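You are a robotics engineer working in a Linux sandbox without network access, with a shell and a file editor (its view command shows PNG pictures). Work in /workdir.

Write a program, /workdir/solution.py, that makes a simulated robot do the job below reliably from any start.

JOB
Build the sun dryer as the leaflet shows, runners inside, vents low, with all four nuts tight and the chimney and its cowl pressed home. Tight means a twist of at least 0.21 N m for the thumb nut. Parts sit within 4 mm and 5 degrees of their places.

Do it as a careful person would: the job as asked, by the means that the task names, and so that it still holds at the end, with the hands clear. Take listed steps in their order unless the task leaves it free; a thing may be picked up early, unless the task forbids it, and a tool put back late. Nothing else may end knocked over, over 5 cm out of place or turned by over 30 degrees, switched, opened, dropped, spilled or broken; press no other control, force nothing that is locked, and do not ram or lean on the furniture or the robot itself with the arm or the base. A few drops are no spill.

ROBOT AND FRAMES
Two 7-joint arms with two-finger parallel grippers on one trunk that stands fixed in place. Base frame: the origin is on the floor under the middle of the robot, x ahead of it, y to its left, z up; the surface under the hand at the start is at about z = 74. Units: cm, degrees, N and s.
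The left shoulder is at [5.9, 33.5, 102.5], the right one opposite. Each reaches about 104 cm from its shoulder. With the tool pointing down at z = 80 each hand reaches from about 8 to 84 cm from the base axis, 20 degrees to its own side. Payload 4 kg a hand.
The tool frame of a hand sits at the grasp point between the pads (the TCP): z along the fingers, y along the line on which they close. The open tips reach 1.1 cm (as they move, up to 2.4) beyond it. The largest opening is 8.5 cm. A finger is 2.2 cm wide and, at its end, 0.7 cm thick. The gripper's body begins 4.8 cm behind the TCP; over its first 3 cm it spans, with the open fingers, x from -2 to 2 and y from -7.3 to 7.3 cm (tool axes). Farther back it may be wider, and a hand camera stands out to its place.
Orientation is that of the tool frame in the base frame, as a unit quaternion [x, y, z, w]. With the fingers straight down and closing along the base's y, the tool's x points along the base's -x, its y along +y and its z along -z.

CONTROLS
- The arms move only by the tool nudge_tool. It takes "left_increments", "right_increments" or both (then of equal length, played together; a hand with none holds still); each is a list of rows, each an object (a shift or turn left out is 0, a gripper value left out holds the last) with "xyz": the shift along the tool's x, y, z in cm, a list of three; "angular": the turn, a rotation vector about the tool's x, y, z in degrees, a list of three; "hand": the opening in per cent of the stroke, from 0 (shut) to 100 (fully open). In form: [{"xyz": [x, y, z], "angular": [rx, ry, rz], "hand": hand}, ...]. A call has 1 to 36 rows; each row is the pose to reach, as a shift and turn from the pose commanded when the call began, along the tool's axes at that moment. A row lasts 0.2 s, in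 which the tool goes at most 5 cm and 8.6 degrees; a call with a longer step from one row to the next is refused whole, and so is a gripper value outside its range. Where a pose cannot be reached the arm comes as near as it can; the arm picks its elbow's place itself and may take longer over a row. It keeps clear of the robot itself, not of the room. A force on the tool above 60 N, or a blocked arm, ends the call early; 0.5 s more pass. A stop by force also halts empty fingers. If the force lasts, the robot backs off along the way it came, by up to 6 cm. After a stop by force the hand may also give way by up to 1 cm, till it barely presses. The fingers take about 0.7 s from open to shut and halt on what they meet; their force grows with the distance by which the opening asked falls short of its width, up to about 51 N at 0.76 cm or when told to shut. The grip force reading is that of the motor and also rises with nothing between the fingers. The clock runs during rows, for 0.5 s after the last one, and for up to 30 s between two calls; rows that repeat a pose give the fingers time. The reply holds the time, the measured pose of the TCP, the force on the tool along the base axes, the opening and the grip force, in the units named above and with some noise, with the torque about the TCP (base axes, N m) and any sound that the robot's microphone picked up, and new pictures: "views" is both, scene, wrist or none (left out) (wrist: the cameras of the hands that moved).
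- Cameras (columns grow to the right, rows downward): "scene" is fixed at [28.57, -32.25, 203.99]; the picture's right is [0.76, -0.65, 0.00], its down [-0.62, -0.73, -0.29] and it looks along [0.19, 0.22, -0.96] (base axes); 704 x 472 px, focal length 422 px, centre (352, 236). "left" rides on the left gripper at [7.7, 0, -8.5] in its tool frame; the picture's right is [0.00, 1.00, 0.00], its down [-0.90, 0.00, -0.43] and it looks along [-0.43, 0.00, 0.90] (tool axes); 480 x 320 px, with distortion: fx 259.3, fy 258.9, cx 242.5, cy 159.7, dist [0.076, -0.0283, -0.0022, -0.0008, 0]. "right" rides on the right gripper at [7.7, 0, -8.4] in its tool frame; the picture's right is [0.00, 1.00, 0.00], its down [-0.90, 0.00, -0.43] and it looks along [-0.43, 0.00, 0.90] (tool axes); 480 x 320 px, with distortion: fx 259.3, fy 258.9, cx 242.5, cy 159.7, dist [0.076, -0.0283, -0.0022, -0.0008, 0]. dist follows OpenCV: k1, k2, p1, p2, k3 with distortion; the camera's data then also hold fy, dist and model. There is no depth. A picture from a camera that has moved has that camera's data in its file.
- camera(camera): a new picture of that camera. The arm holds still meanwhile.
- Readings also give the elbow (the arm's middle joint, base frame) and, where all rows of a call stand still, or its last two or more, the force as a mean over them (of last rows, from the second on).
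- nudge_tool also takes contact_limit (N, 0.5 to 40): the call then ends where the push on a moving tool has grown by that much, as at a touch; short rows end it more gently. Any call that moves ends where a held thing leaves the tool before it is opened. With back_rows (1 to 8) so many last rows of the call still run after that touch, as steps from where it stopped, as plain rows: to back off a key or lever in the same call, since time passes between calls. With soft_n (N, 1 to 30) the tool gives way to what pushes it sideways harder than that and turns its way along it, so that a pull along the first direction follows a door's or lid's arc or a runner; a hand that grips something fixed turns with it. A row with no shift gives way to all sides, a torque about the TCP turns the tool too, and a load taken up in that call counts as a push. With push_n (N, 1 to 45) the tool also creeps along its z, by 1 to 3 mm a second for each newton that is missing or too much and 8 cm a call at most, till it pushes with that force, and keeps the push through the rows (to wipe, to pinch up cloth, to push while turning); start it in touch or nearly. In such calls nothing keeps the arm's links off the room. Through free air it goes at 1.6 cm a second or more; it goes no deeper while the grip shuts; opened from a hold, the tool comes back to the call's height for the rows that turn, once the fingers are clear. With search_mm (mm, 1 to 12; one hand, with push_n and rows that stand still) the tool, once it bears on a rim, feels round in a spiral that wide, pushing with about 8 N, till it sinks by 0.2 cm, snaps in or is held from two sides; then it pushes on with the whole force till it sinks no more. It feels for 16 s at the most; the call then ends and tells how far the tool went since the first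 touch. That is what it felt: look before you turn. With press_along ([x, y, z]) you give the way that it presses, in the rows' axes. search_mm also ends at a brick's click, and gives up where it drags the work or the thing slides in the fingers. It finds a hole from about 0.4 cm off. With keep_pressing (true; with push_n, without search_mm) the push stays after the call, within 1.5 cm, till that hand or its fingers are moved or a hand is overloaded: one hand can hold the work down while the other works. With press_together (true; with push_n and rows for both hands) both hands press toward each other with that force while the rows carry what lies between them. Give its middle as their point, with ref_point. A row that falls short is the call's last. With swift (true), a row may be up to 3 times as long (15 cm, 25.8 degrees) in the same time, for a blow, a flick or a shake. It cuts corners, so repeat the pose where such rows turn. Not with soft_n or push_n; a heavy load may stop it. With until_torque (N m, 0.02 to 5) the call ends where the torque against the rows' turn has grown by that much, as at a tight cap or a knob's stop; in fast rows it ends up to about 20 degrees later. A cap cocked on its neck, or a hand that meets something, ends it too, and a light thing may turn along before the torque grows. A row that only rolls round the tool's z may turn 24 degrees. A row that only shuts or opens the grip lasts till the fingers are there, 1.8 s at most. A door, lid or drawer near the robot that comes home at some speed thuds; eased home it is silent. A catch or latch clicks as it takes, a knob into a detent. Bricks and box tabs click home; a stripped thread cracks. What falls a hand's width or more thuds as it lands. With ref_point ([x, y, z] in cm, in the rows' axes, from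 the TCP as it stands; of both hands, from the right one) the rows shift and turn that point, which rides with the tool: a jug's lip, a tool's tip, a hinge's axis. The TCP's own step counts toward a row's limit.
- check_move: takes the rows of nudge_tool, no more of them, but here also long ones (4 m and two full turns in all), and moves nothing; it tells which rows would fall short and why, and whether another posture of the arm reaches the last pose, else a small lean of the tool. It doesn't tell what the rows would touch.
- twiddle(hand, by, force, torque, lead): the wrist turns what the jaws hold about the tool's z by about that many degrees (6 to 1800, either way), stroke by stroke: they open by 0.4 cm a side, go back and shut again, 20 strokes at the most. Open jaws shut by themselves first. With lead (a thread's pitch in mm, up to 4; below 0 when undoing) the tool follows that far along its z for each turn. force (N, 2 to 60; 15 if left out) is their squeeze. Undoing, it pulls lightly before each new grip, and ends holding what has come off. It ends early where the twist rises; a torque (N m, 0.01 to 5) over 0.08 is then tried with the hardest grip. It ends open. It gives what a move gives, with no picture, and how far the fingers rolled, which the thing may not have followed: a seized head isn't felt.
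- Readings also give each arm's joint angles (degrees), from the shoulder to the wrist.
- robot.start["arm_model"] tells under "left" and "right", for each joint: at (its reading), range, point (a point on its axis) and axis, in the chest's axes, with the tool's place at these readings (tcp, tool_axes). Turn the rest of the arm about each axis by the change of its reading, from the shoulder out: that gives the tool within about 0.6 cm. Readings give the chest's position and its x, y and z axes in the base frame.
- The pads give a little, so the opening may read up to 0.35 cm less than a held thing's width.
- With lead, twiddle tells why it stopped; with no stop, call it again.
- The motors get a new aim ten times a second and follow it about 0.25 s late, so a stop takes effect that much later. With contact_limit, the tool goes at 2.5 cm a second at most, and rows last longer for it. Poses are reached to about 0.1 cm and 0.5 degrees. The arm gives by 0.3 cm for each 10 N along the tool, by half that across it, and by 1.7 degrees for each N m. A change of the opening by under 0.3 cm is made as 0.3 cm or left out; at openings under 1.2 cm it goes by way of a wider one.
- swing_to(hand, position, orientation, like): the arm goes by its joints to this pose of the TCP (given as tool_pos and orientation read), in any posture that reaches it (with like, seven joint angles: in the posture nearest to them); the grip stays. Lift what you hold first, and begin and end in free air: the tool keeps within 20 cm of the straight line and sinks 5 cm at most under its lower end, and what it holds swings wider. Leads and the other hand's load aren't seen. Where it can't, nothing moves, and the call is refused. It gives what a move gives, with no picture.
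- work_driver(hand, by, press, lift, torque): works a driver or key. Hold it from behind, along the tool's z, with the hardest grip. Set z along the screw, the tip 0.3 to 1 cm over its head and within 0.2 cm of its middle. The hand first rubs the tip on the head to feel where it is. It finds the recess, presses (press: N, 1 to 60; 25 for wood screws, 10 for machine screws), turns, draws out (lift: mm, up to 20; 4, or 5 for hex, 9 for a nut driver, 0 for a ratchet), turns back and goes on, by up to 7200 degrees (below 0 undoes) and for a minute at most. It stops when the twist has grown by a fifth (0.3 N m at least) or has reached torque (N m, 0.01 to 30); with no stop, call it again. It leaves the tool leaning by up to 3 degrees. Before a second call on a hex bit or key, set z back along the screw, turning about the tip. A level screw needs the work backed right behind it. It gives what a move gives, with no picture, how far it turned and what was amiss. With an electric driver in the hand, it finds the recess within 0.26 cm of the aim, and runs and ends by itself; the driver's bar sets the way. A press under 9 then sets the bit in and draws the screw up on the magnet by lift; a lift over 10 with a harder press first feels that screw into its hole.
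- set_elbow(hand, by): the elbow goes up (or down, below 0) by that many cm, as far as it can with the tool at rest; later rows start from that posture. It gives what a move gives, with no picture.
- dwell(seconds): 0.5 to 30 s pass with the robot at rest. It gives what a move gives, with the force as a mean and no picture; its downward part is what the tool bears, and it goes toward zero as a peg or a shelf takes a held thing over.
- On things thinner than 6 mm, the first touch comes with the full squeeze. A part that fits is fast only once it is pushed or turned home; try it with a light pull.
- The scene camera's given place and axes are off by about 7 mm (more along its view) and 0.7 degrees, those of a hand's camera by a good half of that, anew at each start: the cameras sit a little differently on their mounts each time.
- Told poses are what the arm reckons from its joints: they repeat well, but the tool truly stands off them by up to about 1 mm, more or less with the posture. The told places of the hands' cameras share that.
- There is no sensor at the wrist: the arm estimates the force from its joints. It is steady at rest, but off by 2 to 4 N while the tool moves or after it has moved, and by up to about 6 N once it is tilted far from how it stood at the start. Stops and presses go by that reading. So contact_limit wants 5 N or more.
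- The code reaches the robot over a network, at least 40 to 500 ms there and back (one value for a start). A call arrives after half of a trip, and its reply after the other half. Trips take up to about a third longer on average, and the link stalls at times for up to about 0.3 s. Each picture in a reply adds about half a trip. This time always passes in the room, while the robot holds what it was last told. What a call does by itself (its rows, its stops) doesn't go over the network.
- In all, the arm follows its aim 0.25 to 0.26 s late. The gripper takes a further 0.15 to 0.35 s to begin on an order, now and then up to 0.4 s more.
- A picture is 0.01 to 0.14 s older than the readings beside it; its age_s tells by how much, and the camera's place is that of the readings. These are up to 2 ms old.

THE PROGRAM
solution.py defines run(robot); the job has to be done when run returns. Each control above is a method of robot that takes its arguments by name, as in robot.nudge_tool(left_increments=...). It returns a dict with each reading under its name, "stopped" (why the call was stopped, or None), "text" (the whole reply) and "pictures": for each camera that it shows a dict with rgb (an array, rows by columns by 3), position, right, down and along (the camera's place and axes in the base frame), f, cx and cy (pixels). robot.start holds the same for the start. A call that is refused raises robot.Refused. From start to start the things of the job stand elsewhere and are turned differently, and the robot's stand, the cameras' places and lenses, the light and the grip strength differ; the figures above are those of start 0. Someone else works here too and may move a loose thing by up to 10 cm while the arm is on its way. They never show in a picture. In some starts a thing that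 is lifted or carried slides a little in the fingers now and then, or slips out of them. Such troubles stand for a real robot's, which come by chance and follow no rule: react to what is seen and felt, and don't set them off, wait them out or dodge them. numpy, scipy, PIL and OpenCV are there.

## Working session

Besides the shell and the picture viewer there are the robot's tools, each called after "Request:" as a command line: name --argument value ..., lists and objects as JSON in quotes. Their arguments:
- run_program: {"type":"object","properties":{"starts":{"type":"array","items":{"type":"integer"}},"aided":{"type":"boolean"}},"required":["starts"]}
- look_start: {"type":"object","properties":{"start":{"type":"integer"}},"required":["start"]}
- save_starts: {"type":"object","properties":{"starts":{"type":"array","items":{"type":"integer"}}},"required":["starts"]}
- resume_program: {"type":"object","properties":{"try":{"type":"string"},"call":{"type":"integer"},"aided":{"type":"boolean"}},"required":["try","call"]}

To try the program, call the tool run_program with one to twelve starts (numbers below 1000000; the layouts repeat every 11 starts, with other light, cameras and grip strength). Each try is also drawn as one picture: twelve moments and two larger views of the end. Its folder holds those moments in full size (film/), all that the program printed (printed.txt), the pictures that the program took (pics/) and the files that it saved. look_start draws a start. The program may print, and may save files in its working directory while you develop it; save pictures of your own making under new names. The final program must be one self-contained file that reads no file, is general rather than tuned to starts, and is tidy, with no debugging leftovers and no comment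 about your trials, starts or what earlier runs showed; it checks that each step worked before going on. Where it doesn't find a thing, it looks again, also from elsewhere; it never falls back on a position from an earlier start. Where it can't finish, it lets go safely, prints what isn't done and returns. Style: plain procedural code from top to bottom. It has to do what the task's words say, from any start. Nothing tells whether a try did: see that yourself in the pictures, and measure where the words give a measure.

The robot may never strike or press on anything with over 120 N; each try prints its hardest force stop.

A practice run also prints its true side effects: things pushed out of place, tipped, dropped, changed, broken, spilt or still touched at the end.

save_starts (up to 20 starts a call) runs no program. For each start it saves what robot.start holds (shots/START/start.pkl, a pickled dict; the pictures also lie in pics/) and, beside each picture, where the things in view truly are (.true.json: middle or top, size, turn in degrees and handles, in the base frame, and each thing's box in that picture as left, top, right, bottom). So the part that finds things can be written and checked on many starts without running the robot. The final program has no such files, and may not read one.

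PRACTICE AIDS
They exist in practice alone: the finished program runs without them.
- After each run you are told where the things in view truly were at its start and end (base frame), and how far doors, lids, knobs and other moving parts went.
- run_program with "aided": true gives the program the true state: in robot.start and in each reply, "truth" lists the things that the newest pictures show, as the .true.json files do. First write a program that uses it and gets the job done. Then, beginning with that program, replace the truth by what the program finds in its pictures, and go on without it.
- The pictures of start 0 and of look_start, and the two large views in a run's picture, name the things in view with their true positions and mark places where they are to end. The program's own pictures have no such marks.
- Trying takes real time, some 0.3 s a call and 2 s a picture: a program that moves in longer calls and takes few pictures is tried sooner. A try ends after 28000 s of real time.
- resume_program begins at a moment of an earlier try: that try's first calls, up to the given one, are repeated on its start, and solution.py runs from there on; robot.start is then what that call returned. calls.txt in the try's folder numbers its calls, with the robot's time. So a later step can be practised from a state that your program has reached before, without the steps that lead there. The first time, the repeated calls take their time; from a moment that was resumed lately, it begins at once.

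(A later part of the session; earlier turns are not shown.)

```bash
cd /workdir; cat dev/src/40_vision.py dev/src/45_search.py
```

```text
# ---------------------------------------------------------------- measuring in pictures
# A shot is a picture with the tool's pose. A thing is a dict with its shape, its pose and, while it is carried,
# the hand that holds it; the pose is then in the frame of that tool.

CONTRAST = np.array([[0.3, 0.3, 0.2], [1.0, -1.0, 0.0], [0.35, 0.35, -0.7]], np.float32)


def among(thing, things):
    return any(thing is other for other in things)


def without(things, left_out):
    return [thing for thing in things if not among(thing, left_out)]


def told_pose(picture):
    return frame(picture["position"], np.array(picture["along"]), np.array(picture["right"]))


def make_shot(hand, picture, tools, widths):
    rgb = picture["rgb"].astype(np.float32)
    lens = (picture["f"], picture.get("fy", picture["f"]), picture["cx"], picture["cy"], *picture.get("dist", np.zeros(5)))
    return {"hand": hand, "rgb": rgb, "contrast": cv2.GaussianBlur(rgb @ CONTRAST.T, (0, 0), 0.6), "lens": lens,
            "told": tools[hand] @ S["mount"][hand], "tools": tools, "widths": widths, "wobble": np.eye(4)}


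def eye_pose(shot):
    return shot["told"] @ S["mount error"][shot["hand"]] @ shot["wobble"]


def to_pixels(shot, points):
    """Pixels of points in the camera's frame; those out of sight land outside the picture."""
    fx, fy, cx, cy, k1, k2, p1, p2, k3 = shot["lens"]
    depth = np.maximum(points[..., 2], 1e-3)
    x, y = points[..., 0] / depth, points[..., 1] / depth
    r2 = x * x + y * y
    radial = np.where(r2 < 2, 1 + r2 * (k1 + r2 * (k2 + r2 * k3)), 1e3)
    return np.stack([fx * (x * radial + 2 * p1 * x * y + p2 * (r2 + 2 * x * x)) + cx - 0.5,
                     fy * (y * radial + 2 * p2 * x * y + p1 * (r2 + 2 * y * y)) + cy - 0.5], -1)


def project(shot, points):
    return to_pixels(shot, apply(inv(eye_pose(shot)), points))


def inside(shot, pixels, margin):
    rows, columns = shot["rgb"].shape[:2]
    return (pixels > margin).all(-1) & (pixels < np.array([columns, rows]) - 1 - margin).all(-1)


def sample(image, pixels):
    grid = pixels.astype(np.float32).reshape(len(pixels), -1, 2)
    values = cv2.remap(image, grid, None, cv2.INTER_LINEAR, borderMode=cv2.BORDER_REPLICATE)
    return values.reshape(pixels.shape[:-1] + image.shape[2:])


def pose_in(shot, thing):
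    return shot["tools"][thing["hand"]] @ thing["pose"] if thing.get("hand") else thing["pose"]


def hidden(shot, points, things, grow=0.1):
    """Which points are hidden by these things or by the hands."""
    eye = eye_pose(shot)[:3, 3]
    screens = [(pose_in(shot, thing), thing["shape"], grow) for thing in things]
    screens += [(tool, hand_shape(shot["widths"][hand], hand != shot["hand"]), 0.1) for hand, tool in shot["tools"].items()]
    result = np.zeros(len(points), bool)
    for pose, body, margin in screens:
        back = inv(pose)
        own_points, own_eye = apply(back, points), apply(back, eye)
        behind = ~result & blocked(own_points, own_eye, body["bounds"], margin)
        if behind.any():
            result[behind] = blocked(own_points[behind], own_eye, body["solids"], margin)
    return result


def visible_edges(shot, thing, others):
    """The thing's edge samples that the shot shows: points and tangents in its frame, and which are outlines."""
    pose = pose_in(shot, thing)
    eye = apply(inv(pose), eye_pose(shot)[:3, 3])
    rows = thing["shape"]["edges"]
    points, tangents, radius = rows[:, :3].copy(), rows[:, 3:6], rows[:, 12]
    limb = radius != 0
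    if limb.any():
        to_eye = (eye - points[limb]) * [1, 1, 0]
        cos = np.minimum(np.abs(radius[limb]) / np.maximum(np.linalg.norm(to_eye, axis=1), 1e-6), 1)[:, None]
        points[limb] += (np.abs(radius[limb, None]) * cos * unit(to_eye)
                         + radius[limb, None] * np.sqrt(1 - cos ** 2) * np.cross(Z, unit(to_eye)))
    sight = unit(eye - points)
    facing = np.stack([(rows[:, 6:9] * sight).sum(1), (rows[:, 9:12] * sight).sum(1)], 1)
    outline = limb | ((facing.max(1) > 0.05) & (facing.min(1) <= 0.03))
    keep = (outline | (facing.min(1) > 0.25)) & (np.abs((tangents * sight).sum(1)) < 0.98)
    keep &= inside(shot, project(shot, apply(pose, points)), 5)
    if keep.any():
        keep[keep] = ~blocked(points[keep], eye, thing["shape"]["solids"], -0.02)
        keep[keep] = ~hidden(shot, apply(pose, points[keep] + 0.3 * sight[keep]), without(others, [thing]))
    return points[keep], tangents[keep], outline[keep]


def match_edges(shot, pixels, normals, reach):
    """For each pixel the offset along its normal to the likeliest edge, and that edge's contrast."""
    steps = np.arange(-reach - 1, reach + 1.01, 0.5)
    along = np.stack([-normals[:, 1], normals[:, 0]], 1)
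    grid = (pixels[:, None, None] + steps[None, :, None, None] * normals[:, None, None]
            + np.array([-1, 0, 1])[None, None, :, None] * along[:, None, None])
    profile = sample(shot["contrast"], grid).mean(2)
    slope = np.linalg.norm(profile[:, 2:] - profile[:, :-2], axis=2)
    peak = (slope[:, 1:-1] >= slope[:, :-2]) & (slope[:, 1:-1] >= slope[:, 2:])
    score = peak * np.sqrt(slope[:, 1:-1]) * np.exp(-0.5 * (steps[2:-2] / (0.8 * reach)) ** 2)
    best, row = score.argmax(1) + 1, np.arange(len(pixels))
    before, top, after = slope[row, best - 1], slope[row, best], slope[row, best + 1]
    fine = np.clip(0.5 * (before - after) / np.minimum(before - 2 * top + after, -1e-6), -1, 1)
    return steps[best + 1] + 0.5 * fine, top * (score.max(1) > 0)


def edge_terms(shot, thing, samples, reach):
    """Offsets of the matched edges, their contrast, the points in the camera's frame and how the offsets change as these move."""
    points, tangents, _ = samples
    view = inv(eye_pose(shot)) @ pose_in(shot, thing)
    seen = apply(view, points)
    pixels = to_pixels(shot, seen)
    along = unit(to_pixels(shot, seen + 0.01 * tangents @ view[:3, :3].T) - pixels)
    normals = np.stack([along[:, 1], -along[:, 0]], 1)
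    slope = np.stack([((to_pixels(shot, seen + 0.001 * axis) - pixels) * normals).sum(1) for axis in (X, Y, Z)], 1) / 0.001
    return *match_edges(shot, pixels, normals, reach), seen, slope


def leverage(points, slope, pivot):
    """How the offsets change as the points are shifted along and turned about the pivot's axes."""
    slope = slope @ pivot[:3, :3]
    return np.c_[slope, np.cross(apply(inv(pivot), points), slope)]


def fit(shots, loose, others=(), reaches=(8, 5, 3, 2, 2), wobble=None, mount=None, anchors=()):
    """Moves rigid groups of things, given as (things, play), till their edges lie on those in the shots.

    A play is how far a pose may be off, along and about the axes of the table or of the tool that holds it. With
    wobble each shot's camera but the first may be off by such a play too, and with mount the cameras on their mounts.
    Anchors are measured but stay put. Each thing notes the share of its outline that was seen.
    """
    blocks = [(group, play, np.eye(4) if group[0].get("hand") else shift(group[0]["pose"][:3, 3])) for group, play in loose]
    blocks += [([shot], wobble, None) for shot in shots[1:] if wobble] + [([hand], mount, None) for hand in HANDS if mount]
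    stiffness = np.array([1 / np.maximum(np.r_[play[:3], np.radians(play[3:])], 1e-5) ** 2 for _, play, _ in blocks]).ravel()
    things = list({id(thing): thing for group in [anchors] + [group for group, _ in loose] for thing in group}.values())
    others = without(others, things) + things
    drift = np.zeros(len(stiffness))
    for round_, reach in enumerate(reaches):
        if round_ % 2 == 0:
            pairs = [(shot, thing, visible_edges(shot, thing, others)) for shot in shots for thing in things]
        rows, offsets, weights = [], [], []
        found = {id(thing): np.zeros(2) for thing in things}
        for shot, thing, samples in pairs:
            if not len(outline := samples[2]):
                continue
            offset, contrast, seen, slope = edge_terms(shot, thing, samples, reach)
            row = np.zeros((len(offset), len(blocks), 6))
            for i, (group, _, pivot) in enumerate(blocks):
                if among(thing, group):
                    row[:, i] = leverage(seen, slope, inv(eye_pose(shot)) @ pose_in(shot, {**thing, "pose": pivot}))
                elif group == [shot["hand"]] or (among(shot, group) and thing.get("hand") != shot["hand"]):
                    row[:, i] = -leverage(seen, slope, np.eye(4))
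            rows.append(row.reshape(len(offset), -1))
            offsets.append(offset)
            weights.append(np.clip((contrast - 1.5) / 8, 0, 1) * np.where(outline, 1, 0.5 if reach <= 3 else 0.1))
            found[id(thing)] += (outline & (contrast > 3) & (np.abs(offset) < 1)).sum(), outline.sum()
        for thing in things:
            thing["seen"] = found[id(thing)][0] / (found[id(thing)][1] + 4)
        if not rows or not blocks:
            break
        rows, offsets, weights = np.vstack(rows), np.concatenate(offsets), np.concatenate(weights)
        step = np.zeros(len(stiffness))
        for scale in np.geomspace(0.6 * reach, 0.2 * reach, 6):
            weight = weights / (1 + ((offsets - rows @ step) / scale) ** 2) ** 2 * 4 / reach ** 2
            step = np.linalg.solve((rows.T * weight) @ rows + np.diag(stiffness), (rows.T * weight) @ offsets - stiffness * drift)
        drift += step
        for (group, _, pivot), change in zip(blocks, map(twist, step.reshape(-1, 6))):
            for member in group:
                if pivot is not None:
                    member["pose"] = pivot @ change @ inv(pivot) @ member["pose"]
                elif member in HANDS:
                    S["mount error"][member] = S["mount error"][member] @ change
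                else:
                    member["wobble"] = member["wobble"] @ change


# ---------------------------------------------------------------- searching in pictures

CELL = 0.4
WORK_AREA = (20, 100, -88, 60)


def colour_classes(shot):
    """Each pixel's colour, judged against the green of the table; -1 where a hand is in the way."""
    if "colours" not in shot:
        rgb = cv2.GaussianBlur(shot["rgb"], (0, 0), 0.7)[::2, ::2] + 1
        green = (rgb[..., 1] > 1.12 * rgb[..., 0]) & (rgb[..., 1] > 1.08 * rgb[..., 2])
        if green.mean() > 0.08:
            S["green"][shot["hand"]] = np.median(rgb[green], 0)
        tone = np.log(rgb / S["green"][shot["hand"]])
        warm, yellow, bright = tone[..., 0] - tone[..., 1], tone[..., 1] - tone[..., 2], tone.mean(2)
        grey = (warm > 0.15) & (warm < 0.36) & (yellow < -0.1)
        colours = np.select([(warm > 0.85) & (bright > -1.4), grey & (bright < -0.15), grey, warm < 0.36, yellow > 1.6 * (warm - 0.46)],
                            [RED, BLACK, WHITE, PLAIN, LIGHT], DARK)
        fx, fy, cx, cy, *distortion = shot["lens"]
        pixels = 2.0 * np.indices(colours.shape)[::-1].reshape(2, -1).T + 0.5
        rays = cv2.undistortPoints(pixels[:, None], np.array([[fx, 0, cx], [0, fy, cy], [0, 0, 1]]), np.array(distortion))[:, 0]
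        shot["far"] = apply(eye_pose(shot), 90 * np.c_[rays, np.ones(len(rays))]).reshape(rgb.shape)
        covered = hidden(shot, shot["far"][::2, ::2].reshape(-1, 3), []).reshape(colours[::2, ::2].shape)
        shot["colours"] = np.where(np.kron(ndimage.binary_dilation(covered), np.ones((2, 2))), -1, colours)
    return shot["colours"]


def unexplained(shot, colour, known):
    """Two layers: the pixels of this colour that no known thing accounts for, and the pixels that have a say."""
    colours = colour_classes(shot)
    left_over = colours == colour
    for thing in known:
        solids, back = thing["shape"]["solids"], inv(pose_in(shot, thing))
        solids = solids[np.isin(solids[:, 7], (colour, PLAIN))]
        if len(solids):
            left_over[left_over] = ~blocked(apply(back, shot["far"][left_over]), apply(back, eye_pose(shot)[:3, 3]), solids, 0.4)
    return np.stack([left_over, left_over | ((colours != colour) & (colours >= 0))], -1).astype(np.float32)


def evidence(shots, layers, grid, height):
    """For each cell of the grid, how well the shots agree that the colour is there at that height."""
    points = np.concatenate([grid, np.full(grid.shape[:2] + (1,), height)], -1)
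    total = np.zeros(grid.shape, np.float32)
    for shot, layer in zip(shots, layers):
        total += cv2.remap(layer, project(shot, points).astype(np.float32) / 2, None, cv2.INTER_LINEAR)
    return ((total[..., 0] + 0.05) / (total[..., 1] + 0.1)) ** 2


def cells(x0, x1, y0, y1):
    return np.stack(np.meshgrid(np.arange(x0, x1, CELL), np.arange(y0, y1, CELL)), -1)


def find_table(shots):
    """The outline of the green table top."""
    grid = cells(*WORK_AREA)
    green = evidence(shots, [unexplained(shot, PLAIN, []) for shot in shots], grid, S["table"]) > 0.8
    S["table top"] = cv2.convexHull(grid[ndimage.binary_opening(green, np.ones((7, 7)))].astype(np.float32))


def inside_table(point):
    return cv2.pointPolygonTest(S["table top"], (float(point[0]), float(point[1])), True)


def matches(shots, group, known, area, yaws, count):
    """The likeliest ways in which a rigid group may have been slid over the table, by its main colour, with scores."""
    coloured = np.array([row for thing in group for row in thing["shape"]["solids"] if row[7] != PLAIN])
    colour = np.bincount(coloured[:, 7].astype(int), coloured[:, 3:6].prod(1)).argmax()
    bodies = [(thing["pose"], thing["shape"]["solids"][thing["shape"]["solids"][:, 7] == colour]) for thing in group]
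    spots = np.vstack([apply(pose, corners(row)) for pose, solids in bodies for row in solids])
    middle = (spots.min(0) + spots.max(0))[:2] / 2
    half = int((np.linalg.norm(spots[:, :2] - middle, axis=1).max() + 2.5) / CELL)
    own = CELL * np.stack(np.meshgrid(*2 * [np.arange(-half, half + 1)]), -1) + middle
    heights = np.linspace(min(spots[:, 2].max(), S["table"] + 14) - 0.1, spots[:, 2].min() + 0.1, 2 + min(12, int(np.ptp(spots[:, 2]))))
    slices = [np.any([distances(apply(inv(pose), np.c_[own.reshape(-1, 2), np.full(own.size // 2, z)]), solids) < 0.1
                      for pose, solids in bodies], 0) for z in heights]
    wide = np.flatnonzero(np.sum(slices, 1) > 0.6 * np.sum(slices, 1).max())
    layers = [unexplained(shot, colour, known) for shot in shots]
    grid = cells(*(np.array(area) + half * CELL * np.array([-1, 1, -1, 1])))
    sections = []
    for i in wide[np.unique(np.linspace(0, 0.7 * len(wide), 3).astype(int))]:
        body = slices[i].reshape(own.shape[:2])
        filled = body | (ndimage.binary_closing(body, np.ones((9, 9))) & (body.sum() * CELL ** 2 > 30))
        outside = ndimage.distance_transform_edt(~filled) * CELL
        band = (outside > 0.7) & (outside < 2)
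        sections.append((evidence(shots, layers, grid, heights[i]), (body / body.sum() - band / band.sum()).astype(np.float32)))
    scores = [np.mean([cv2.filter2D(seen, -1, cv2.warpAffine(pattern, cv2.getRotationMatrix2D((half, half), -yaw, 1), pattern.shape))
                       for seen, pattern in sections], 0)[half:-half, half:-half] for yaw in yaws]
    best, best_yaw, grid = np.max(scores, 0), np.array(yaws)[np.argmax(scores, 0)], grid[half:-half, half:-half]
    found = []
    while len(found) < count and best.max() > max([0.15] + [0.6 * score for _, score in found]):
        cell = np.unravel_index(best.argmax(), best.shape)
        if inside_table(grid[cell]) > -0.5:
            found.append((shift(*grid[cell], 0) @ turn(Z, best_yaw[cell]) @ shift(*-middle, 0), float(best[cell])))
        best[np.linalg.norm(grid - grid[cell], axis=2) < 2.5] = -1
    return found


def lying(kind, tilt):
    """The pose in which a thing of this kind touches the table, tipped by so many degrees."""
    pose = turn(Y, tilt)
    return raised(pose, S["table"] - apply(pose, SHAPES[kind]["points"])[:, 2].min())


def tipped(thing):
    return angle(where(thing)[:3, 2], Z)


def variants(thing):
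    """The poses of the thing that its colours do not tell from the one that it has."""
    pivot = shift(apply(thing["pose"], thing["shape"]["bounds"][0, :3]))
    yaws = {"post": (0, 90, 180, 270), "lid": (0, 180), "leaflet": (0, 180)}.get(thing["kind"], (0, 180) if 20 < tipped(thing) < 160 else (0,))
    return [pivot @ turn(Z, yaw) @ inv(pivot) @ thing["pose"] for yaw in yaws]


def play_of(thing):
    """How far a thing that has been found may be from where it is taken to be."""
    if thing["kind"] in REST_TILTS:
        return 0.7, 0.7, 0.6, 2, 2, 20
    return (0.4, 0.4, 0.05, 1.5, 1.5, 3) if "rack" in thing else (1, 1, 0.05, 0.2, 0.2, 4)


def measure(shots, thing, reaches=(7, 5, 3, 2, 1.5)):
    """Fits a thing on the table to the shots, in each of its variants. Gives the share of its outline that was seen."""
    trials = [{**thing, "pose": pose} for pose in variants(thing)]
    for trial in trials:
        fit(shots, [([trial], play_of(thing))], without(S["things"], [thing]), reaches)
    thing.update(max(trials, key=lambda trial: trial["seen"] + 0.05 * (trial is trials[0])))
    return thing["seen"]


def locate(shots, group, area=WORK_AREA, count=3):
    """Searches the area for a group of things and gives them the poses that fit best. Says whether they were found."""
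    everything, known = S["things"], without(S["things"], group)
    S["things"] = known
    kind = group[0]["kind"]
    rests = [[lying(kind, tilt)] for tilt in REST_TILTS[kind]] if kind in REST_TILTS else [[thing["pose"] for thing in group]]
    best = (0, None)
    for poses in rests:
        start = [{**thing, "pose": pose} for thing, pose in zip(group, poses)]
        yaws = range(0, 360, 4) if kind not in REST_TILTS else range(0, 360, 12) if 20 < tipped(start[0]) < 160 else [0]
        for move, score in matches(shots, start, known, area, yaws, count):
            trial = [{**thing, "pose": move @ thing["pose"]} for thing in start]
            if len(trial) > 1:
                fit(shots, [(trial, (1, 1, 0.05, 0.2, 0.2, 4))], known, (9, 7, 5, 3, 2, 1.5))
            else:
                measure(shots, trial[0], (9, 7, 5, 3, 2, 1.5))
            overlap = min(gap_between(a["pose"], a["shape"], where(b), b["shape"]) for a in trial for b in known)
            merit = np.mean([thing["seen"] for thing in trial]) + 0.5 * score + min(overlap + 0.6, 0)
            best = max(best, (merit, trial), key=lambda choice: choice[0])
    S["things"] = everything
    if best[0] > 0.75:
        for thing, trial in zip(group, best[1]):
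            thing.update(trial, merit=best[0])
    return best[0] > 0.75
```

```bash
cd /workdir; cat dev/src/50_arm.py
```

```text
# ---------------------------------------------------------------- the arms

JOINT_LIMITS = np.array([175, 126, 175, 145, 175, 117, 175.0])
MIRROR = {"left": np.eye(4), "right": np.diag([1.0, -1, 1, 1])}


def learn_arms(start):
    """Takes the shoulder's place and the links' lengths from the arm model; the right arm mirrors the left."""
    model = start["arm_model"]["left"]
    points = np.array(model["point"])
    S["shoulder"] = points[0] * [1, 1, 0] + np.array(start["chest position"]) + points[1] * Z
    S["links"] = [np.linalg.norm(a - b) for a, b in ((points[1], points[3]), (points[3], points[5]), (points[5], model["tcp"]))]


def spin(axis, degrees):
    return Rotation.from_rotvec(np.outer(degrees, axis), degrees=True).as_matrix()


def forward(hand, joints):
    """Tool poses for rows of joint angles, and the shoulder, elbow, wrist and TCP for each."""
    q = np.atleast_2d(joints)
    upper = spin(Z, -q[:, 0]) @ spin(Y, q[:, 1])
    fore = upper @ spin(Z, q[:, 2]) @ spin(Y, q[:, 3])
    tool = fore @ spin(Z, q[:, 4]) @ spin(Y, q[:, 5]) @ spin(Z, q[:, 6] + 180)
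    links = [np.tile(S["shoulder"], (len(q), 1))] + [length * axes[:, :, 2] for length, axes in zip(S["links"], (upper, fore, tool))]
    line = np.cumsum(np.stack(links, 1), 1)
    poses = np.tile(np.eye(4), (len(q), 1, 1))
    poses[:, :3, :3], poses[:, :3, 3] = tool, line[:, 3]
    return MIRROR[hand] @ poses @ MIRROR[hand], line @ MIRROR[hand][:3, :3]


def postures(hand, pose):
    """Joint angles that reach the pose, for a range of elbow places, and how awkward each is."""
    pose = MIRROR[hand] @ pose @ MIRROR[hand]
    upper, fore, tool = S["links"]
    to_wrist = pose[:3, 3] - tool * pose[:3, 2] - S["shoulder"]
    reach = np.linalg.norm(to_wrist)
    if not 25 < reach < upper + fore - 0.6:
        return np.zeros((0, 7)), np.zeros(0)
    bend = np.degrees(np.arccos((reach ** 2 - upper ** 2 - fore ** 2) / (2 * upper * fore)))
    lift = np.arccos((upper ** 2 + reach ** 2 - fore ** 2) / (2 * upper * reach))
    up, inward, ahead = frame(np.zeros(3), to_wrist, Z)[:3, :3].T
    swivel = np.arange(-10, 76, 5.0)
    elbow = np.cos(lift) * ahead + np.sin(lift) * (np.outer(np.cos(np.radians(swivel)), up) - np.outer(np.sin(np.radians(swivel)), inward))
    q1, q2 = -np.degrees(np.arctan2(elbow[:, 1], elbow[:, 0])), np.degrees(np.arccos(elbow[:, 2]))
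    axes = spin(Z, -q1) @ spin(Y, q2)
    forearm = np.einsum("nji,nj->ni", axes, to_wrist - upper * elbow)
    q3, q4 = np.degrees(np.arctan2(forearm[:, 1], forearm[:, 0])), np.full(len(swivel), bend)
    wrist = (axes @ spin(Z, q3) @ spin(Y, q4)).transpose(0, 2, 1) @ pose[:3, :3] @ np.diag([-1, -1, 1])
    q = np.c_[q1, q2, q3, q4, np.degrees(np.c_[np.arctan2(wrist[:, 1, 2], wrist[:, 0, 2]), np.arccos(wrist[:, 2, 2].clip(-1, 1)),
                                               np.arctan2(wrist[:, 2, 1], -wrist[:, 2, 0])])]
    room = np.c_[JOINT_LIMITS - np.abs(q), q[:, 5] - 5, q[:, 3] - 5]
    cost = ((swivel - 10) / 40) ** 2 + (np.maximum(0, 1 - room / [25, 20, 25, 20, 40, 20, 45, 25, 30]) ** 2).sum(1) * 3
    fine = (room > 5).all(1)
    return q[fine], cost[fine]


def best_posture(hand, pose, near=None):
    """The easiest joint angles for the pose (close to near, if given) and their cost; None if it is out of reach."""
    q, cost = postures(hand, pose)
    if near is not None and len(q):
        cost = cost + 1e3 * (np.abs(q - near).max(1) > 100)
    return (q[cost.argmin()], cost.min()) if len(q) and cost.min() < 1e3 else (None, np.inf)


def strain(hand, poses):
    """How awkward the arm is at worst along these neighbouring poses; infinite where it cannot follow them."""
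    q, worst = None, 0
    for pose in poses:
        q, cost = best_posture(hand, pose, q)
        worst = max(worst, cost)
        if q is None:
            break
    return worst


def command(name, **arguments):
    reply = getattr(S["robot"], name)(**arguments)
    if "left_tool_pos" in reply:
        S["readings"] = reply
    return reply


def reading(hand, name):
    return np.array(S["readings"][f"{hand}_{name}"], float)


def opening_of(hand):
    return float(reading(hand, "grip_width"))


def tool_pose(hand):
    pose = shift(reading(hand, "tool_pos"))
    pose[:3, :3] = Rotation.from_quat(reading(hand, "orientation")).as_matrix()
    return pose


def held(hand):
    return next((thing for thing in S["things"] if thing.get("hand") == hand), None)


def where(thing):
    return tool_pose(thing["hand"]) @ thing["pose"] if thing.get("hand") else thing["pose"]


def gap_between(pose_a, shape_a, pose_b, shape_b):
    """The distance between two shapes, if it is under a few cm."""
    gap = 99
    relative = inv(pose_a) @ pose_b
    for move, mine, theirs in ((relative, shape_a, shape_b), (inv(relative), shape_b, shape_a)):
        points = apply(move, theirs["points"])
        near = ((points > mine["points"].min(0) - 4) & (points < mine["points"].max(0) + 4)).all(1)
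        if near.any():
            gap = min(gap, distances(points[near], mine["solids"]).min())
    return gap


def clearance(hand, pose, width, load=None, ignore=(), with_other_hand=False):
    """The room that the hand, and a load given as (pose in the tool, shape), have at this pose."""
    obstacles = [(where(thing), thing["shape"]) for thing in without(S["things"], ignore) if thing.get("hand") != hand]
    if with_other_hand:
        obstacles.append((tool_pose(OTHER[hand]), hand_shape(opening_of(OTHER[hand]))))
    middles = np.array([apply(place, body["bounds"][0, :3]) for place, body in obstacles])
    halves = np.array([np.abs(place[:3, :3]) @ body["bounds"][0, 3:6] for place, body in obstacles])
    gap = 99
    for place, body in [(pose, hand_shape(width))] + ([(pose @ load[0], load[1])] if load else []):
        points = apply(place, body["points"])
        low, high = points.min(0), points.max(0)
        gap = min(gap, low[2] - S["table"])
        for i in np.flatnonzero(((middles - halves < high + 3) & (middles + halves > low - 3)).all(1)):
            gap = min(gap, gap_between(place, body, *obstacles[i]))
    return gap


def room_from_other_arm(hand, joints):
    """Roughly the least gap between this arm, at any of these postures, and the other one as it stands."""
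    def beads(side, q):
        poses, line = forward(side, q)
        points = [line[:, i] + (line[:, i + 1] - line[:, i]) * share for i in range(3) for share in (0.25, 0.5, 0.75, 1)]
        points += [poses[:, :3, :] @ point for point in ((6, 0, -10, 1), (4, 0, -16, 1), (0, 3.5, -5, 1), (0, -3.5, -5, 1))]
        return np.concatenate(points)
    mine, theirs = beads(hand, joints), beads(OTHER[hand], reading(OTHER[hand], "joint angles"))
    return np.linalg.norm(mine[:, None] - theirs[None], axis=2).min() - 11


def between(start, goal, step=4.0, degrees=7.5):
    """Poses in even steps along the straight way; the last is the goal."""
    distance, turned = apart(start, goal)
    count = int(max(1, np.ceil(distance / step), np.ceil(turned / degrees)))
    way = rotvec(inv(start) @ goal)
    return [shift((goal[:3, 3] - start[:3, 3]) * i / count) @ start @ turn(way, i / count) for i in range(1, count + 1)]


def follow(hand, poses, width=None, **options):
    """Runs the tool through the poses. Gives the reason if it was stopped on the way."""
    while len(poses):
        back = inv(tool_pose(hand))
        poses = [pose for a, b in zip([tool_pose(hand)] + poses, poses) for pose in between(a, b, 4.9, 8.4)]
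        rows = []
        for pose in poses[:36]:
            if rows and np.linalg.norm(rotvec(back @ pose)) > 165:
                break
            rows.append({"xyz": (back @ pose)[:3, 3].tolist(), "angular": rotvec(back @ pose).tolist()})
            if width is not None:
                rows[-1]["hand"] = float(np.clip(100 * width / FULL_OPENING, 0, 100))
        stopped = command("nudge_tool", **{hand + "_increments": rows}, **options)["stopped"]
        if stopped:
            return stopped
        poses = poses[len(rows):]
    return None


def move(hand, goal, step=4.0, degrees=7.5, **options):
    return follow(hand, between(tool_pose(hand), goal, step, degrees), **options)


def set_opening(hand, width):
    move(hand, tool_pose(hand), width=width)
    return opening_of(hand)


def joint_way(hand, start, start_joints, goal, goal_joints):
    """Tool poses in row-sized steps as the joints go evenly from one posture to the other, and those postures."""
    shares = np.linspace(0, 1, 241)
    joints = start_joints + np.outer(shares, goal_joints - start_joints)
    poses, _ = forward(hand, joints)
    slip = inv(poses[0]) @ start
    travel = np.linalg.norm(np.diff(poses[:, :3, 3], axis=0), axis=1) / 4.3
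    turning = Rotation.from_matrix(poses[:-1, :3, :3].transpose(0, 2, 1) @ poses[1:, :3, :3]).magnitude() / np.radians(7.6)
    progress = np.r_[0, np.cumsum(np.maximum(travel, turning))]
    count = int(progress[-1] + apart(poses[0], start)[0] / 2) + 1
    picks = np.minimum(np.searchsorted(progress, progress[-1] * np.arange(1, count) / count), 240)
    return [poses[i] @ twist(untwist(slip) * (1 - shares[i])) for i in picks] + [goal], joints[list(picks) + [240]]


def overhead(hand, pose, height, joints):
    """A pose above this one at that height, drawn in toward the shoulder as far as need be, and its posture."""
    if pose[2, 3] >= height:
        return pose, joints
    inward = (apply(MIRROR[hand], S["shoulder"]) - pose[:3, 3]) * [1, 1, 0]
    for pull in (0, 2, 4, 7, 10, 14):
        above = shift(unit(inward) * pull) @ raised(pose, height - pose[2, 3])
        q, _ = best_posture(hand, above, joints)
        if q is not None:
            return above, q
    return None, None


def plan_way(hand, goal, width):
    """A free way to the goal: the poses up, across and down, and the posture across; None if there is none."""
    start, start_joints = tool_pose(hand), reading(hand, "joint angles")
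    goal_joints, _ = best_posture(hand, goal)
    if goal_joints is None:
        return None
    thing = held(hand)
    load = (thing["pose"], thing["shape"]) if thing else None
    needed = min(2.0, clearance(hand, start, width, load) - 0.1, clearance(hand, goal, width, load) - 0.1)
    lowest, highest = sorted((start[2, 3], goal[2, 3]))
    for height in [lowest, highest] + [z for z in S["table"] + np.arange(16, 46, 5.0) if z > highest + 1]:
        (first, q1), (second, q2) = overhead(hand, start, height, start_joints), overhead(hand, goal, height, goal_joints)
        if first is None or second is None:
            continue
        across, joints = joint_way(hand, first, q1, second, q2)
        way = ([] if first is start else between(start, first), across, [] if second is goal else between(second, goal))
        poses = [start] + way[0] + way[1] + way[2]
        halves = [pose for a, b in zip(poses, poses[1:]) for pose in between(a, b, 2.5, 5)]
        if all(clearance(hand, pose, width, load, with_other_hand=True) >= needed for pose in halves):
            return way, q2, room_from_other_arm(hand, np.vstack([joints, goal_joints]))
    return None


def travel(hand, goal, width=None, make_way=True):
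    """Takes the tool to the goal, round everything that is known; the other arm makes way if it has to."""
    widest = max(opening_of(hand), width or 0)
    plan = plan_way(hand, goal, widest)
    if (plan is None or plan[2] < 4) and make_way and not parked(OTHER[hand]):
        park(OTHER[hand])
        plan = plan_way(hand, goal, widest)
    if plan is None or plan[2] < 0:
        raise Trouble(f"no free way for the {hand} hand")
    (up, across, down), posture, _ = plan
    stopped = follow(hand, up + across + down, width)
    if not stopped and not arrived(hand, goal):
        stopped = swing(hand, across[-1], posture) or follow(hand, down)
    if stopped or not arrived(hand, goal):
        raise Trouble(f"the {hand} hand did not get there ({stopped})")


def arrived(hand, goal):
    distance, turned = apart(tool_pose(hand), goal)
    return distance < 0.6 and turned < 2


def swing(hand, goal, posture):
    try:
        return command("swing_to", hand=hand, position=goal[:3, 3].tolist(), like=posture.tolist(),
                       orientation=Rotation.from_matrix(goal[:3, :3]).as_quat().tolist())["stopped"]
    except S["robot"].Refused as refusal:
        return str(refusal)


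def parking_place(hand):
    return apply(MIRROR[hand], (42, 42, S["table"] + 32))


def parked(hand):
    return np.linalg.norm(tool_pose(hand)[:3, 3] - parking_place(hand)) < 3


def park(hand):
    """Puts the hand high up on its own side, turned no more than it need be."""
    roll = reading(hand, "joint angles")[6]
    choices = [shift(parking_place(hand)) @ turn(Z, yaw) @ DOWN for yaw in range(0, 360, 20)]
    choices = [(pose, *best_posture(hand, pose)) for pose in choices]
    goal = min(choices, key=lambda c: np.inf if c[1] is None else c[2] + abs(c[1][6] - roll) / 90)[0]
    plan = plan_way(hand, goal, opening_of(hand))
    if plan is None:
        move(hand, raised(tool_pose(hand), 8), contact_limit=12)
        plan = plan_way(hand, goal, opening_of(hand))
    if plan is None or follow(hand, sum(plan[0], [])) or (not arrived(hand, goal) and swing(hand, goal, plan[1])):
        raise Trouble(f"the {hand} hand cannot get out of the way")


def photo(hand):
    picture = command("camera", camera=hand)["pictures"][hand]
    S["last shot"][hand] = make_shot(hand, picture, {side: tool_pose(side) for side in HANDS}, {side: opening_of(side) for side in HANDS})
    return S["last shot"][hand]


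def viewpoint(hand, target, distance, yaw, dip):
    """The tool pose from which the hand's camera looks at the target, heading by yaw and dip degrees downward."""
    axes = (turn(Z, yaw) @ turn(Y, dip))[:3, :3]
    return frame(target - distance * axes[:, 0], axes[:, 0], axes[:, 1]) @ inv(S["mount"][hand])


def begin(robot):
    start = robot.start
    S.update(robot=robot, readings=start, things=[], table=74.0)
    learn_arms(start)
    S["mount"] = {hand: inv(tool_pose(hand)) @ told_pose(start["pictures"][hand]) for hand in HANDS}
    S["mount error"] = {hand: np.eye(4) for hand in HANDS}
    S["last shot"] = {}
    S["green"] = {hand: np.array([98.0, 122, 95]) for hand in HANDS}
```

```bash
cd /workdir; cat dev/src/60_survey.py dev/src/70_handling.py dev/m1.py dev/debug.py dev/build.sh
```

```text
# ---------------------------------------------------------------- the survey

# Views for the left hand: the point looked at, distance, heading and dip. The right hand has them mirrored.
MIDLINE = -10
VIEWS = (((50, 2), 44, 0, 75), ((72, 16), 44, 0, 65), ((66, 44), 46, 35, 70), ((42, 44), 48, 60, 80), ((33, 13), 46, 90, 85))
BASE_VIEWS = ((34, 110, 88), (32, 190, 80))
STEADY = (0.05, 0.05, 0.05, 0.1, 0.1, 0.1)  # how far a camera may be from where its arm reckons


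def virtual_shot(hand, pose):
    """A shot as the hand would take it from this pose, without the picture."""
    tools = {hand: pose, OTHER[hand]: tool_pose(OTHER[hand])}
    return {**S["last shot"][hand], "told": pose @ S["mount"][hand], "tools": tools, "wobble": np.eye(4),
            "widths": {hand: FULL_OPENING, OTHER[hand]: opening_of(OTHER[hand])}}


def best_views(hand, subjects, target, distances, dips, taken=()):
    """Tool poses from which the hand sees much of the subjects, the best first; unlike the views already taken."""
    views = []
    for distance, dip, yaw in itertools.product(distances, dips, range(0, 360, 30)):
        pose = viewpoint(hand, target, distance, yaw, dip)
        joints, cost = best_posture(hand, pose)
        if joints is None or room_from_other_arm(hand, joints) < 5 or clearance(hand, pose, FULL_OPENING) < 2.5:
            continue
        shot = virtual_shot(hand, pose)
        counts = [len(visible_edges(shot, subject, S["things"])[0]) for subject in subjects]
        sight = unit(target - eye_pose(shot)[:3, 3])
        novelty = min([40] + [angle(sight, target - eye_pose(other)[:3, 3]) for other in taken])
        trip = max(apart(pose, tool_pose(hand))[0] / 4, abs(joints[6] - reading(hand, "joint angles")[6]) / 8)
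        views.append((np.mean(np.log(np.add(counts, 1) / distance)) + novelty / 30 - 0.1 * cost - 0.012 * trip, pose))
    return sorted(views, key=lambda view: -view[0])


def look_at(subjects, target, hands=HANDS, distances=(28, 38), dips=(45, 65, 90), taken=()):
    """A shot of the subjects by a free hand; None if no hand gets a view."""
    views = [(merit, hand, pose) for hand in hands if not held(hand) for merit, pose in best_views(hand, subjects, target, distances, dips, taken)[:3]]
    for _, hand, pose in sorted(views, key=lambda view: -view[0]):
        try:
            travel(hand, pose, FULL_OPENING, make_way=False)
            return photo(hand)
        except Trouble:
            pass
    return None


def middle_of(things):
    return np.mean([apply(where(thing), thing["shape"]["bounds"][0, :3]) for thing in things], 0)


def around(point, radius):
    return point[0] - radius, point[0] + radius, point[1] - radius, point[1] + radius


def sweep(hand, views):
    shots = []
    for point, distance, yaw, dip in views:
        try:
            travel(hand, viewpoint(hand, np.r_[point, S["table"]], distance, yaw * MIRROR[hand][1, 1], dip), FULL_OPENING)
            shots.append(photo(hand))
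        except Trouble:
            pass
    return shots


def sweep_table(hand):
    return sweep(hand, [((x, MIDLINE + y * MIRROR[hand][1, 1]), *rest) for (x, y), *rest in VIEWS])


def find_base(shots):
    """Finds the base, with its x to the robot's right, and by it how the cameras truly sit on the hands."""
    base = make_thing("base", shift(0, 0, S["table"] + BASE_HEIGHT))
    for move, _ in matches(shots, [base], [], WORK_AREA, range(-180, 0, 4), 1):
        base["pose"] = move @ base["pose"]
        fit(shots, [([base], (1, 1, 0.03, 0.1, 0.1, 3))], [], (12, 8, 5, 3, 2, 2), STEADY, (0.4, 0.4, 0.4, 1, 1, 1))
    if base.get("seen", 0) < 0.7:
        raise Trouble("the base is not to be seen")
    return base


def kit():
    """The things to be found, as rigid groups, in the order in which they are best searched for."""
    def standing(kind, y=0.0, z=0.0):
        return make_thing(kind, shift(0, y, S["table"] + z))
    return ([[standing(kind)] for kind in ("lid", "heat plate", "screen", "screen", "leaflet")]
            + [[standing("post", y, 2.6) for y in (-7.8, -2.6, 2.6, 7.8)],
               [standing(kind, y, 0.8) for kind, y in (("end wall", 5.1), ("end wall", 1.7), ("vented wall", -1.7), ("vented wall", -5.1))]]
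            + [[standing(kind)] for kind in ("nut", "nut", "nut", "nut", "chimney", "cowl", "thermometer", "nut stand", "block")])


def add_rack(row):
    """Adds the rack in which a row of things stands, and measures each of them by itself."""
    along = (row[0]["pose"] - row[-1]["pose"])[:3, 3]
    feet = np.mean([thing["pose"][:3, 3] for thing in row], 0)
    rack = make_thing(row[0]["kind"].split()[-1] + " rack", frame(np.r_[feet[:2], S["table"]], Z, np.cross(along, Z)))
    for thing in row:
        thing["rack"] = rack
    S["things"].append(rack)


def find(group, shots):
    """Finds a group of things in the shots, or failing that in closer ones, and adds it to what is known."""
    found = locate(shots, group)
    if len(group) > 1:
        for move, _ in matches(shots, group, S["things"], WORK_AREA, range(0, 360, 6), 1):
            guess = group if found else [{**thing, "pose": move @ thing["pose"]} for thing in group]
            S["things"] += guess
            for _ in range(0 if found and group[0]["merit"] > 0.9 else 2):
                shots += filter(None, [look_at(guess, middle_of(guess), dips=(55, 70), taken=shots[-1:])])
                found = False
            S["things"] = without(S["things"], guess)
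            found = found or locate(shots, group, around(middle_of(guess), 8))
    if found:
        S["things"] += group
        if len(group) > 1:
            add_rack(group)
            for thing in group:
                measure(shots, thing)
    return found


def survey():
    """Looks the table over with both hands and notes what stands where."""
    S["things"] = [{"kind": "unknown", "shape": shape(box(*WORK_AREA, 0, 17)), "pose": shift(0, 0, S["table"])}]
    shots = []
    for hand in HANDS:
        shots += sweep_table(hand)
        find_table(shots)
        centre = matches(shots, [make_thing("base", shift(0, 0, S["table"] + BASE_HEIGHT))], [], WORK_AREA, range(0, 180, 6), 1)
        shots += sweep(hand, [(move[:2, 3], *view) for move, _ in centre for view in BASE_VIEWS])
    S["things"] = [find_base(shots)]
    S["base"] = S["things"][0]
    S["base"]["placed"] = True
    for group in kit():
        find(group, shots)


# ---------------------------------------------------------------- taking and placing

EIGHT_WAYS = [turn(Z, yaw)[:3, 0] for yaw in range(0, 360, 45)]
# For each part: the points to grip, the lines along which to close, its width there and how deep the tips may go.
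GRIPS = {
    "post": ([(0, 0, 9.2)], [X, Y, -X, -Y], 2.4, (1.5,)),
    "end wall": ([(0, 0, 9.7)], [Y, -Y], 0.6, (1.6, 1.0)),
    "vented wall": ([(x, 0, 9.7) for x in (0, -3, 3)], [Y, -Y], 0.6, (1.6, 1.0)),
    "heat plate": ([(0, 0, 1.7)], [Y, -Y], 0.6, (1.15, 0.85, 0.55)),
    "screen": ([(0, y, 1.9) for y in (0, -2, 2)], [X, -X], 1.4, (1.3, 0.9)),
    "lid": ([(0, 0, 2.7)], [Y, -Y], 1.55, (1.15, 0.85, 0.55)),
    "nut": ([(0, 0, 1.05)], EIGHT_WAYS, 2.7, (0.75, 0.45, 0.15)),
    "chimney": ([(0, 0, 5.6), (0, 0, 4.0)], EIGHT_WAYS, 3.2, (1.1, 0.7)),
    "cowl": ([(0, 0, 2.8)], EIGHT_WAYS, 4.8, (1.0, 0.7)),
    "thermometer": ([(0, 0, 2.7)], EIGHT_WAYS, 4.0, (0.5,)),
}
SPARE = 1.5  # how much wider than a part the fingers open
SYMMETRY = {"post": 360, "end wall": 360, "vented wall": 180, "heat plate": 180, "screen": 180, "lid": 360}


@functools.cache
def grasps(kind):
    """Tool poses in the part's frame at which the open fingers do not touch it, each with a penalty."""
    points, lines, width, depths = GRIPS[kind]
    tilts = range(-180, 180, 15) if kind == "nut" else range(-50, 51, 10)
    result = []
    for (i, point), line, tilt, (j, depth) in itertools.product(enumerate(points), lines, tilts, enumerate(depths)):
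        grasp = shift(point) @ turn(line, tilt) @ frame(0 * Z, -Z, np.cross(line, -Z)) @ shift(0, 0, depth - finger_tip(width))
        if gap_between(grasp, hand_shape(width + 0.7), np.eye(4), SHAPES[kind]) > 0.2:
            result.append((grasp, 0.5 * (i > 0) + 0.4 * j))
    return result


def slant(pose):
    return angle(pose[:3, 2], -Z)


def transfers(thing, targets, entry, steepest, pose=None, hands=HANDS):
    """Ways to take the thing and bring it down to one of the targets, as (hand, grasp, target), the best first."""
    pose = thing["pose"] if pose is None else pose
    width = GRIPS[thing["kind"]][2] + SPARE
    options = []
    for hand, (grasp, penalty) in itertools.product(hands, grasps(thing["kind"])):
        pick = pose @ grasp
        if slant(pick) > 56 or abs(pick[2, 1]) > 0.15:
            continue
        places = [(target, target @ grasp) for target in targets if slant(target @ grasp) < steepest]
        cost = penalty + (slant(pick) / 30) ** 2 + strain(hand, [pick, raised(pick, 5)]) if places else np.inf
        for target, place in places if cost < np.inf else ():
            total = cost + (slant(place) / 20) ** 2 + strain(hand, [place, raised(place, entry + 1)])
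            if total < np.inf:
                rolls = [best_posture(hand, end)[0][6] for end in (pick, place)]
                total += (abs(rolls[0] - reading(hand, "joint angles")[6]) + abs(rolls[1] - rolls[0])) / 300
                options.append((total, hand, grasp, target))
    ranked = []
    for total, hand, grasp, target in sorted(options, key=lambda option: option[0]):
        if ranked and total > min(option[0] for option in ranked):
            break
        room = min(clearance(hand, raised(end @ grasp, lift), width, ignore=[thing]) for end in (pose, target) for lift in (0, 2))
        if room > 0.12:
            ranked.append((total + 4 * max(0, 0.6 - room), hand, grasp, target))
    return sorted(ranked, key=lambda option: option[0])


def look_before_grasp(hand, thing, grasp):
    """Hovers over the grasp and measures the thing afresh."""
    for height in (12 if thing["kind"] in ("heat plate", "screen", "lid") else 7, 5, 4):
        above = raised(thing["pose"] @ grasp, height)
        if strain(hand, [thing["pose"] @ grasp, above]) < np.inf:
            break
    width = next((w for w in (FULL_OPENING, 6, 4) if clearance(hand, above, w) > 0.8), GRIPS[thing["kind"]][2] + SPARE)
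    travel(hand, above, width)
    return photo(hand)


def take(hand, thing, grasp):
    """Grips the thing, which has just been measured, and lifts it out of its place."""
    width = GRIPS[thing["kind"]][2]
    goal = thing["pose"] @ grasp
    move(hand, raised(goal, 3.6), step=1.5, width=width + SPARE)
    if move(hand, goal, step=0.45, contact_limit=9):
        move(hand, raised(tool_pose(hand), 4))
        raise Trouble(f"the fingers met something on their way to the {thing['kind']}")
    if apart(tool_pose(hand), goal)[0] > 0.12:
        move(hand, goal)
    off = inv(tool_pose(hand)) @ goal
    gripped = set_opening(hand, 0)
    if not width - 0.5 < gripped < width + 0.3:
        set_opening(hand, width + SPARE)
        move(hand, raised(tool_pose(hand), 4))
        raise Trouble(f"the fingers closed to {gripped} cm on the {thing['kind']}")
    thing.update(hand=hand, pose=twist(untwist(off) * [1, 0, 1, 0, 1, 0]) @ inv(grasp), gripped=gripped)
    way_out = (tool_pose(hand) @ thing["pose"])[:3, 2] if thing.pop("rack", None) else Z
    move(hand, shift(4 * way_out) @ tool_pose(hand), step=1.0)


def check_grip(thing):
    if abs(opening_of(thing["hand"]) - thing["gripped"]) > 0.3:
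        raise Trouble(f"the {thing['kind']} has left the fingers")


def built():
    return [thing for thing in S["things"] if thing.get("placed")]


def measure_in_hand(thing, target, watched):
    """Measures how the thing sits in the fingers and where the dryer stands, as that hand reckons it."""
    hand = thing["hand"]
    shots = [photo(hand)]
    if watched:
        shots += filter(None, [look_at([thing], (middle_of([thing]) + target[:3, 3]) / 2, [OTHER[hand]], dips=(25, 40, 55))])
    fit(shots, [(built(), (0.1, 0.1, 0.04, 0.05, 0.05, 0.3)), ([thing], (0.3, 0.02, 0.2, 0.15, 2, 0.15))], S["things"], (8, 6, 4, 3, 2, 1.5), (0.1, 0.1, 0.1, 0.2, 0.2, 0.2))
    return shots


def height_over(thing, target):
    return (where(thing) - target)[2, 3]


def press(hand, force, **options):
    down = tool_pose(hand)[:3, :3].T @ -Z
    return command("nudge_tool", **{hand + "_increments": [{}, {}]}, push_n=force, press_along=down.tolist(), **options)


def lower(thing, target, entry):
    """Lowers the thing into its place, feeling for the way in if it catches. Gives how high it stayed."""
    hand = thing["hand"]
    goal = target @ inv(thing["pose"])
    move(hand, raised(goal, entry + 0.5), step=0.5)
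    caught = move(hand, raised(goal, max(entry - 0.7, 0.1)), step=0.2, contact_limit=7)
    caught = caught or move(hand, raised(goal, -0.1), step=0.5, contact_limit=9)
    if caught and height_over(thing, target) > 0.25:
        press(hand, 12, search_mm=3)
    return height_over(thing, target)


def let_go(thing):
    hand = thing["hand"]
    thing.update(pose=where(thing), hand=None)
    set_opening(hand, GRIPS[thing["kind"]][2] + SPARE)
    move(hand, raised(tool_pose(hand), 5), step=1.5)


def fit_part(parts, places, entry, steepest=55):
    """Takes one of the parts to one of the places on the base."""
    kind = parts[0]["kind"]
    spins = [place @ turn(Z, yaw) for place in places for yaw in range(0, 360, SYMMETRY.get(kind, 45))]
    def options(thing, hands=HANDS):
        return transfers(thing, [S["base"]["pose"] @ spin for spin in spins], entry, steepest, hands=hands)[:1]
    (_, hand, grasp, target), thing = min([(way, part) for part in parts for way in options(part)], key=lambda choice: choice[0][0])
    shot = look_before_grasp(hand, thing, grasp)
    before = thing["pose"]
    measure([shot], thing)
    log('pre-grasp',kind,thing['seen'],untwist(inv(before)@thing['pose'])*K6)
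    place = inv(S["base"]["pose"]) @ target
    take(hand, thing, grasp)
    travel(hand, raised(target @ inv(thing["pose"]), entry + 1.2))
    check_grip(thing)
    before = thing["pose"], S["base"]["pose"]
    measure_in_hand(thing, target, True)
    log('in hand',thing['seen'],untwist(thing['pose']@inv(before[0]))*K6,'base',S['base']['seen'],untwist(inv(before[1])@S['base']['pose'])*K6)
    target = S["base"]["pose"] @ place
    left = lower(thing, target, entry)
    log('lowered',left,untwist(inv(target)@where(thing))*K6)
    let_go(thing)
    shot = photo(hand)
    thing["placed"] = True
    fit([shot], [([thing], (0.2, 0.2, 0.1, 1, 1, 2))], S["things"], (5, 3, 2, 1.5))
    log('placed',thing['seen'],untwist(inv(target)@where(thing))*K6)
    return next(i for i, p in enumerate(places) if apart(p, place)[0] < 0.1)


def loose(kind): return [t for t in S['things'] if t['kind']==kind and not t.get('placed')]
def run(robot):
    begin(robot)
    survey(); inventory(); log('mount',[untwist(S['mount error'][h])*K6 for h in HANDS]); checkpoint('survey')
    places=[shift(SOCKET_X*x,SOCKET_Y*y,0)@turn(Z,90*i) for i,(x,y) in enumerate(CORNERS)]
    while places: places.pop(fit_part(loose('post')[:1],places,TENON))
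    checkpoint('posts')
    places=[shift(SOCKET_X*x,0,0)@turn(Z,90*x) for x in (1,-1)]
    while places: places.pop(fit_part(loose('end wall')[:1],places,WALL_HEIGHT))
    checkpoint('ends')
# ---- dev-only instrumentation
import pickle as _pk, time as _time, traceback as _tb, os as _os
np.set_printoptions(precision=2,suppress=True,linewidth=200)
_T0=_time.time(); _N=[0,0]
def log(*a):
    with open('log.txt','a') as f: print(*a,file=f)
_command=command
def command(name,**k):
    c0=_time.process_time()
    try: r=_command(name,**k)
    except S['robot'].Refused as e:
        log('REFUSED',name,e); raise
    _N[0]+=1
    h='left' if 'left_increments' in k else 'right' if 'right_increments' in k else k.get('hand')
    st=[f.name for f in _tb.extract_stack()[:-1] if f.name not in('_run_module_as_main','_run_code','command','follow','move','<module>','run','<lambda>','<genexpr>','<listcomp>')][-3:]
    if name=='camera': _N.append(r); del _N[2:-1]
    elif h in HANDS and 'left_tool_pos' in r:
        o={a:b for a,b in k.items() if not a.endswith('increments') and a not in('hand','position','orientation','like')}
        log(f"#{_N[0]} t={r['t']} rt={_time.time()-_T0:.0f} {'/'.join(st)} {h[0]} {name[:5]} n={len(k.get(h+'_increments',[]))} {o or ''} p={r[h+'_tool_pos']} F={r[h+'_wrist_force']} T={r[h+'_wrist_torque']} w={r[h+'_grip_width']} q={np.round(r[h+'_joint angles']).astype(int).tolist()} {r['stopped'] or ''}",
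            *[l for l in r['text'].split('\n') if not l.startswith(('left_','right_','t:','chest','stopped','left joints allow','right joints allow'))])
    return r
_photo=photo
def photo(hand):
    s=_photo(hand); _N[1]+=1; r=_N[-1]; s['name']='s%03d'%_N[1]
    _pk.dump(dict(pic=r['pictures'][hand],hand=hand,r={k:v for k,v in S['readings'].items() if k not in('pictures','text','truth','arm_model')},truth=r.get('truth'),
        mount=S['mount'],err=S['mount error'],table=S['table'],things=[{k:v for k,v in t.items() if k in('kind','pose','hand','placed','gripped')} for t in S['things']]),open(s['name']+'.pkl','wb'))
    log(f"#{_N[0]} photo {hand} {s['name']}")
    return s
K6=np.array([1,1,1,57.3,57.3,57.3])
def checkpoint(name):
    d={k:v for k,v in S.items() if k not in('robot','readings')}
    _pk.dump((d,_N[0],_N[1]),open(f'state_{name}.pk','wb')); log('CHECKPOINT',name,'call',_N[0])
def resume(robot,path):
    d,_N[0],_N[1]=_pk.load(open('/workdir/runs/'+path,'rb')); S.update(d); S['robot']=robot
    S['readings']=robot.start if 'left_tool_pos' in robot.start else _command('dwell',seconds=0.5)
    for t in S['things']:
        if t['kind'] in SHAPES: t['shape']=SHAPES[t['kind']]
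def inventory():
    for t in S['things']: log(t['kind'],where(t)[:3,3],'yaw %.1f tip %.1f seen %.2f'%(heading(where(t)),tipped(t),t.get('seen',0)),'placed' if t.get('placed') else '')
#!/bin/bash
# build.sh [main.py] : sources (+ debug + a dev main)
cd /workdir; cat dev/src/*.py > solution.py
if [ -n "$1" ]; then cat dev/debug.py "$@" >> solution.py; fi
python3 -c "compile(open('/workdir/solution.py').read(),'s','exec')"
```

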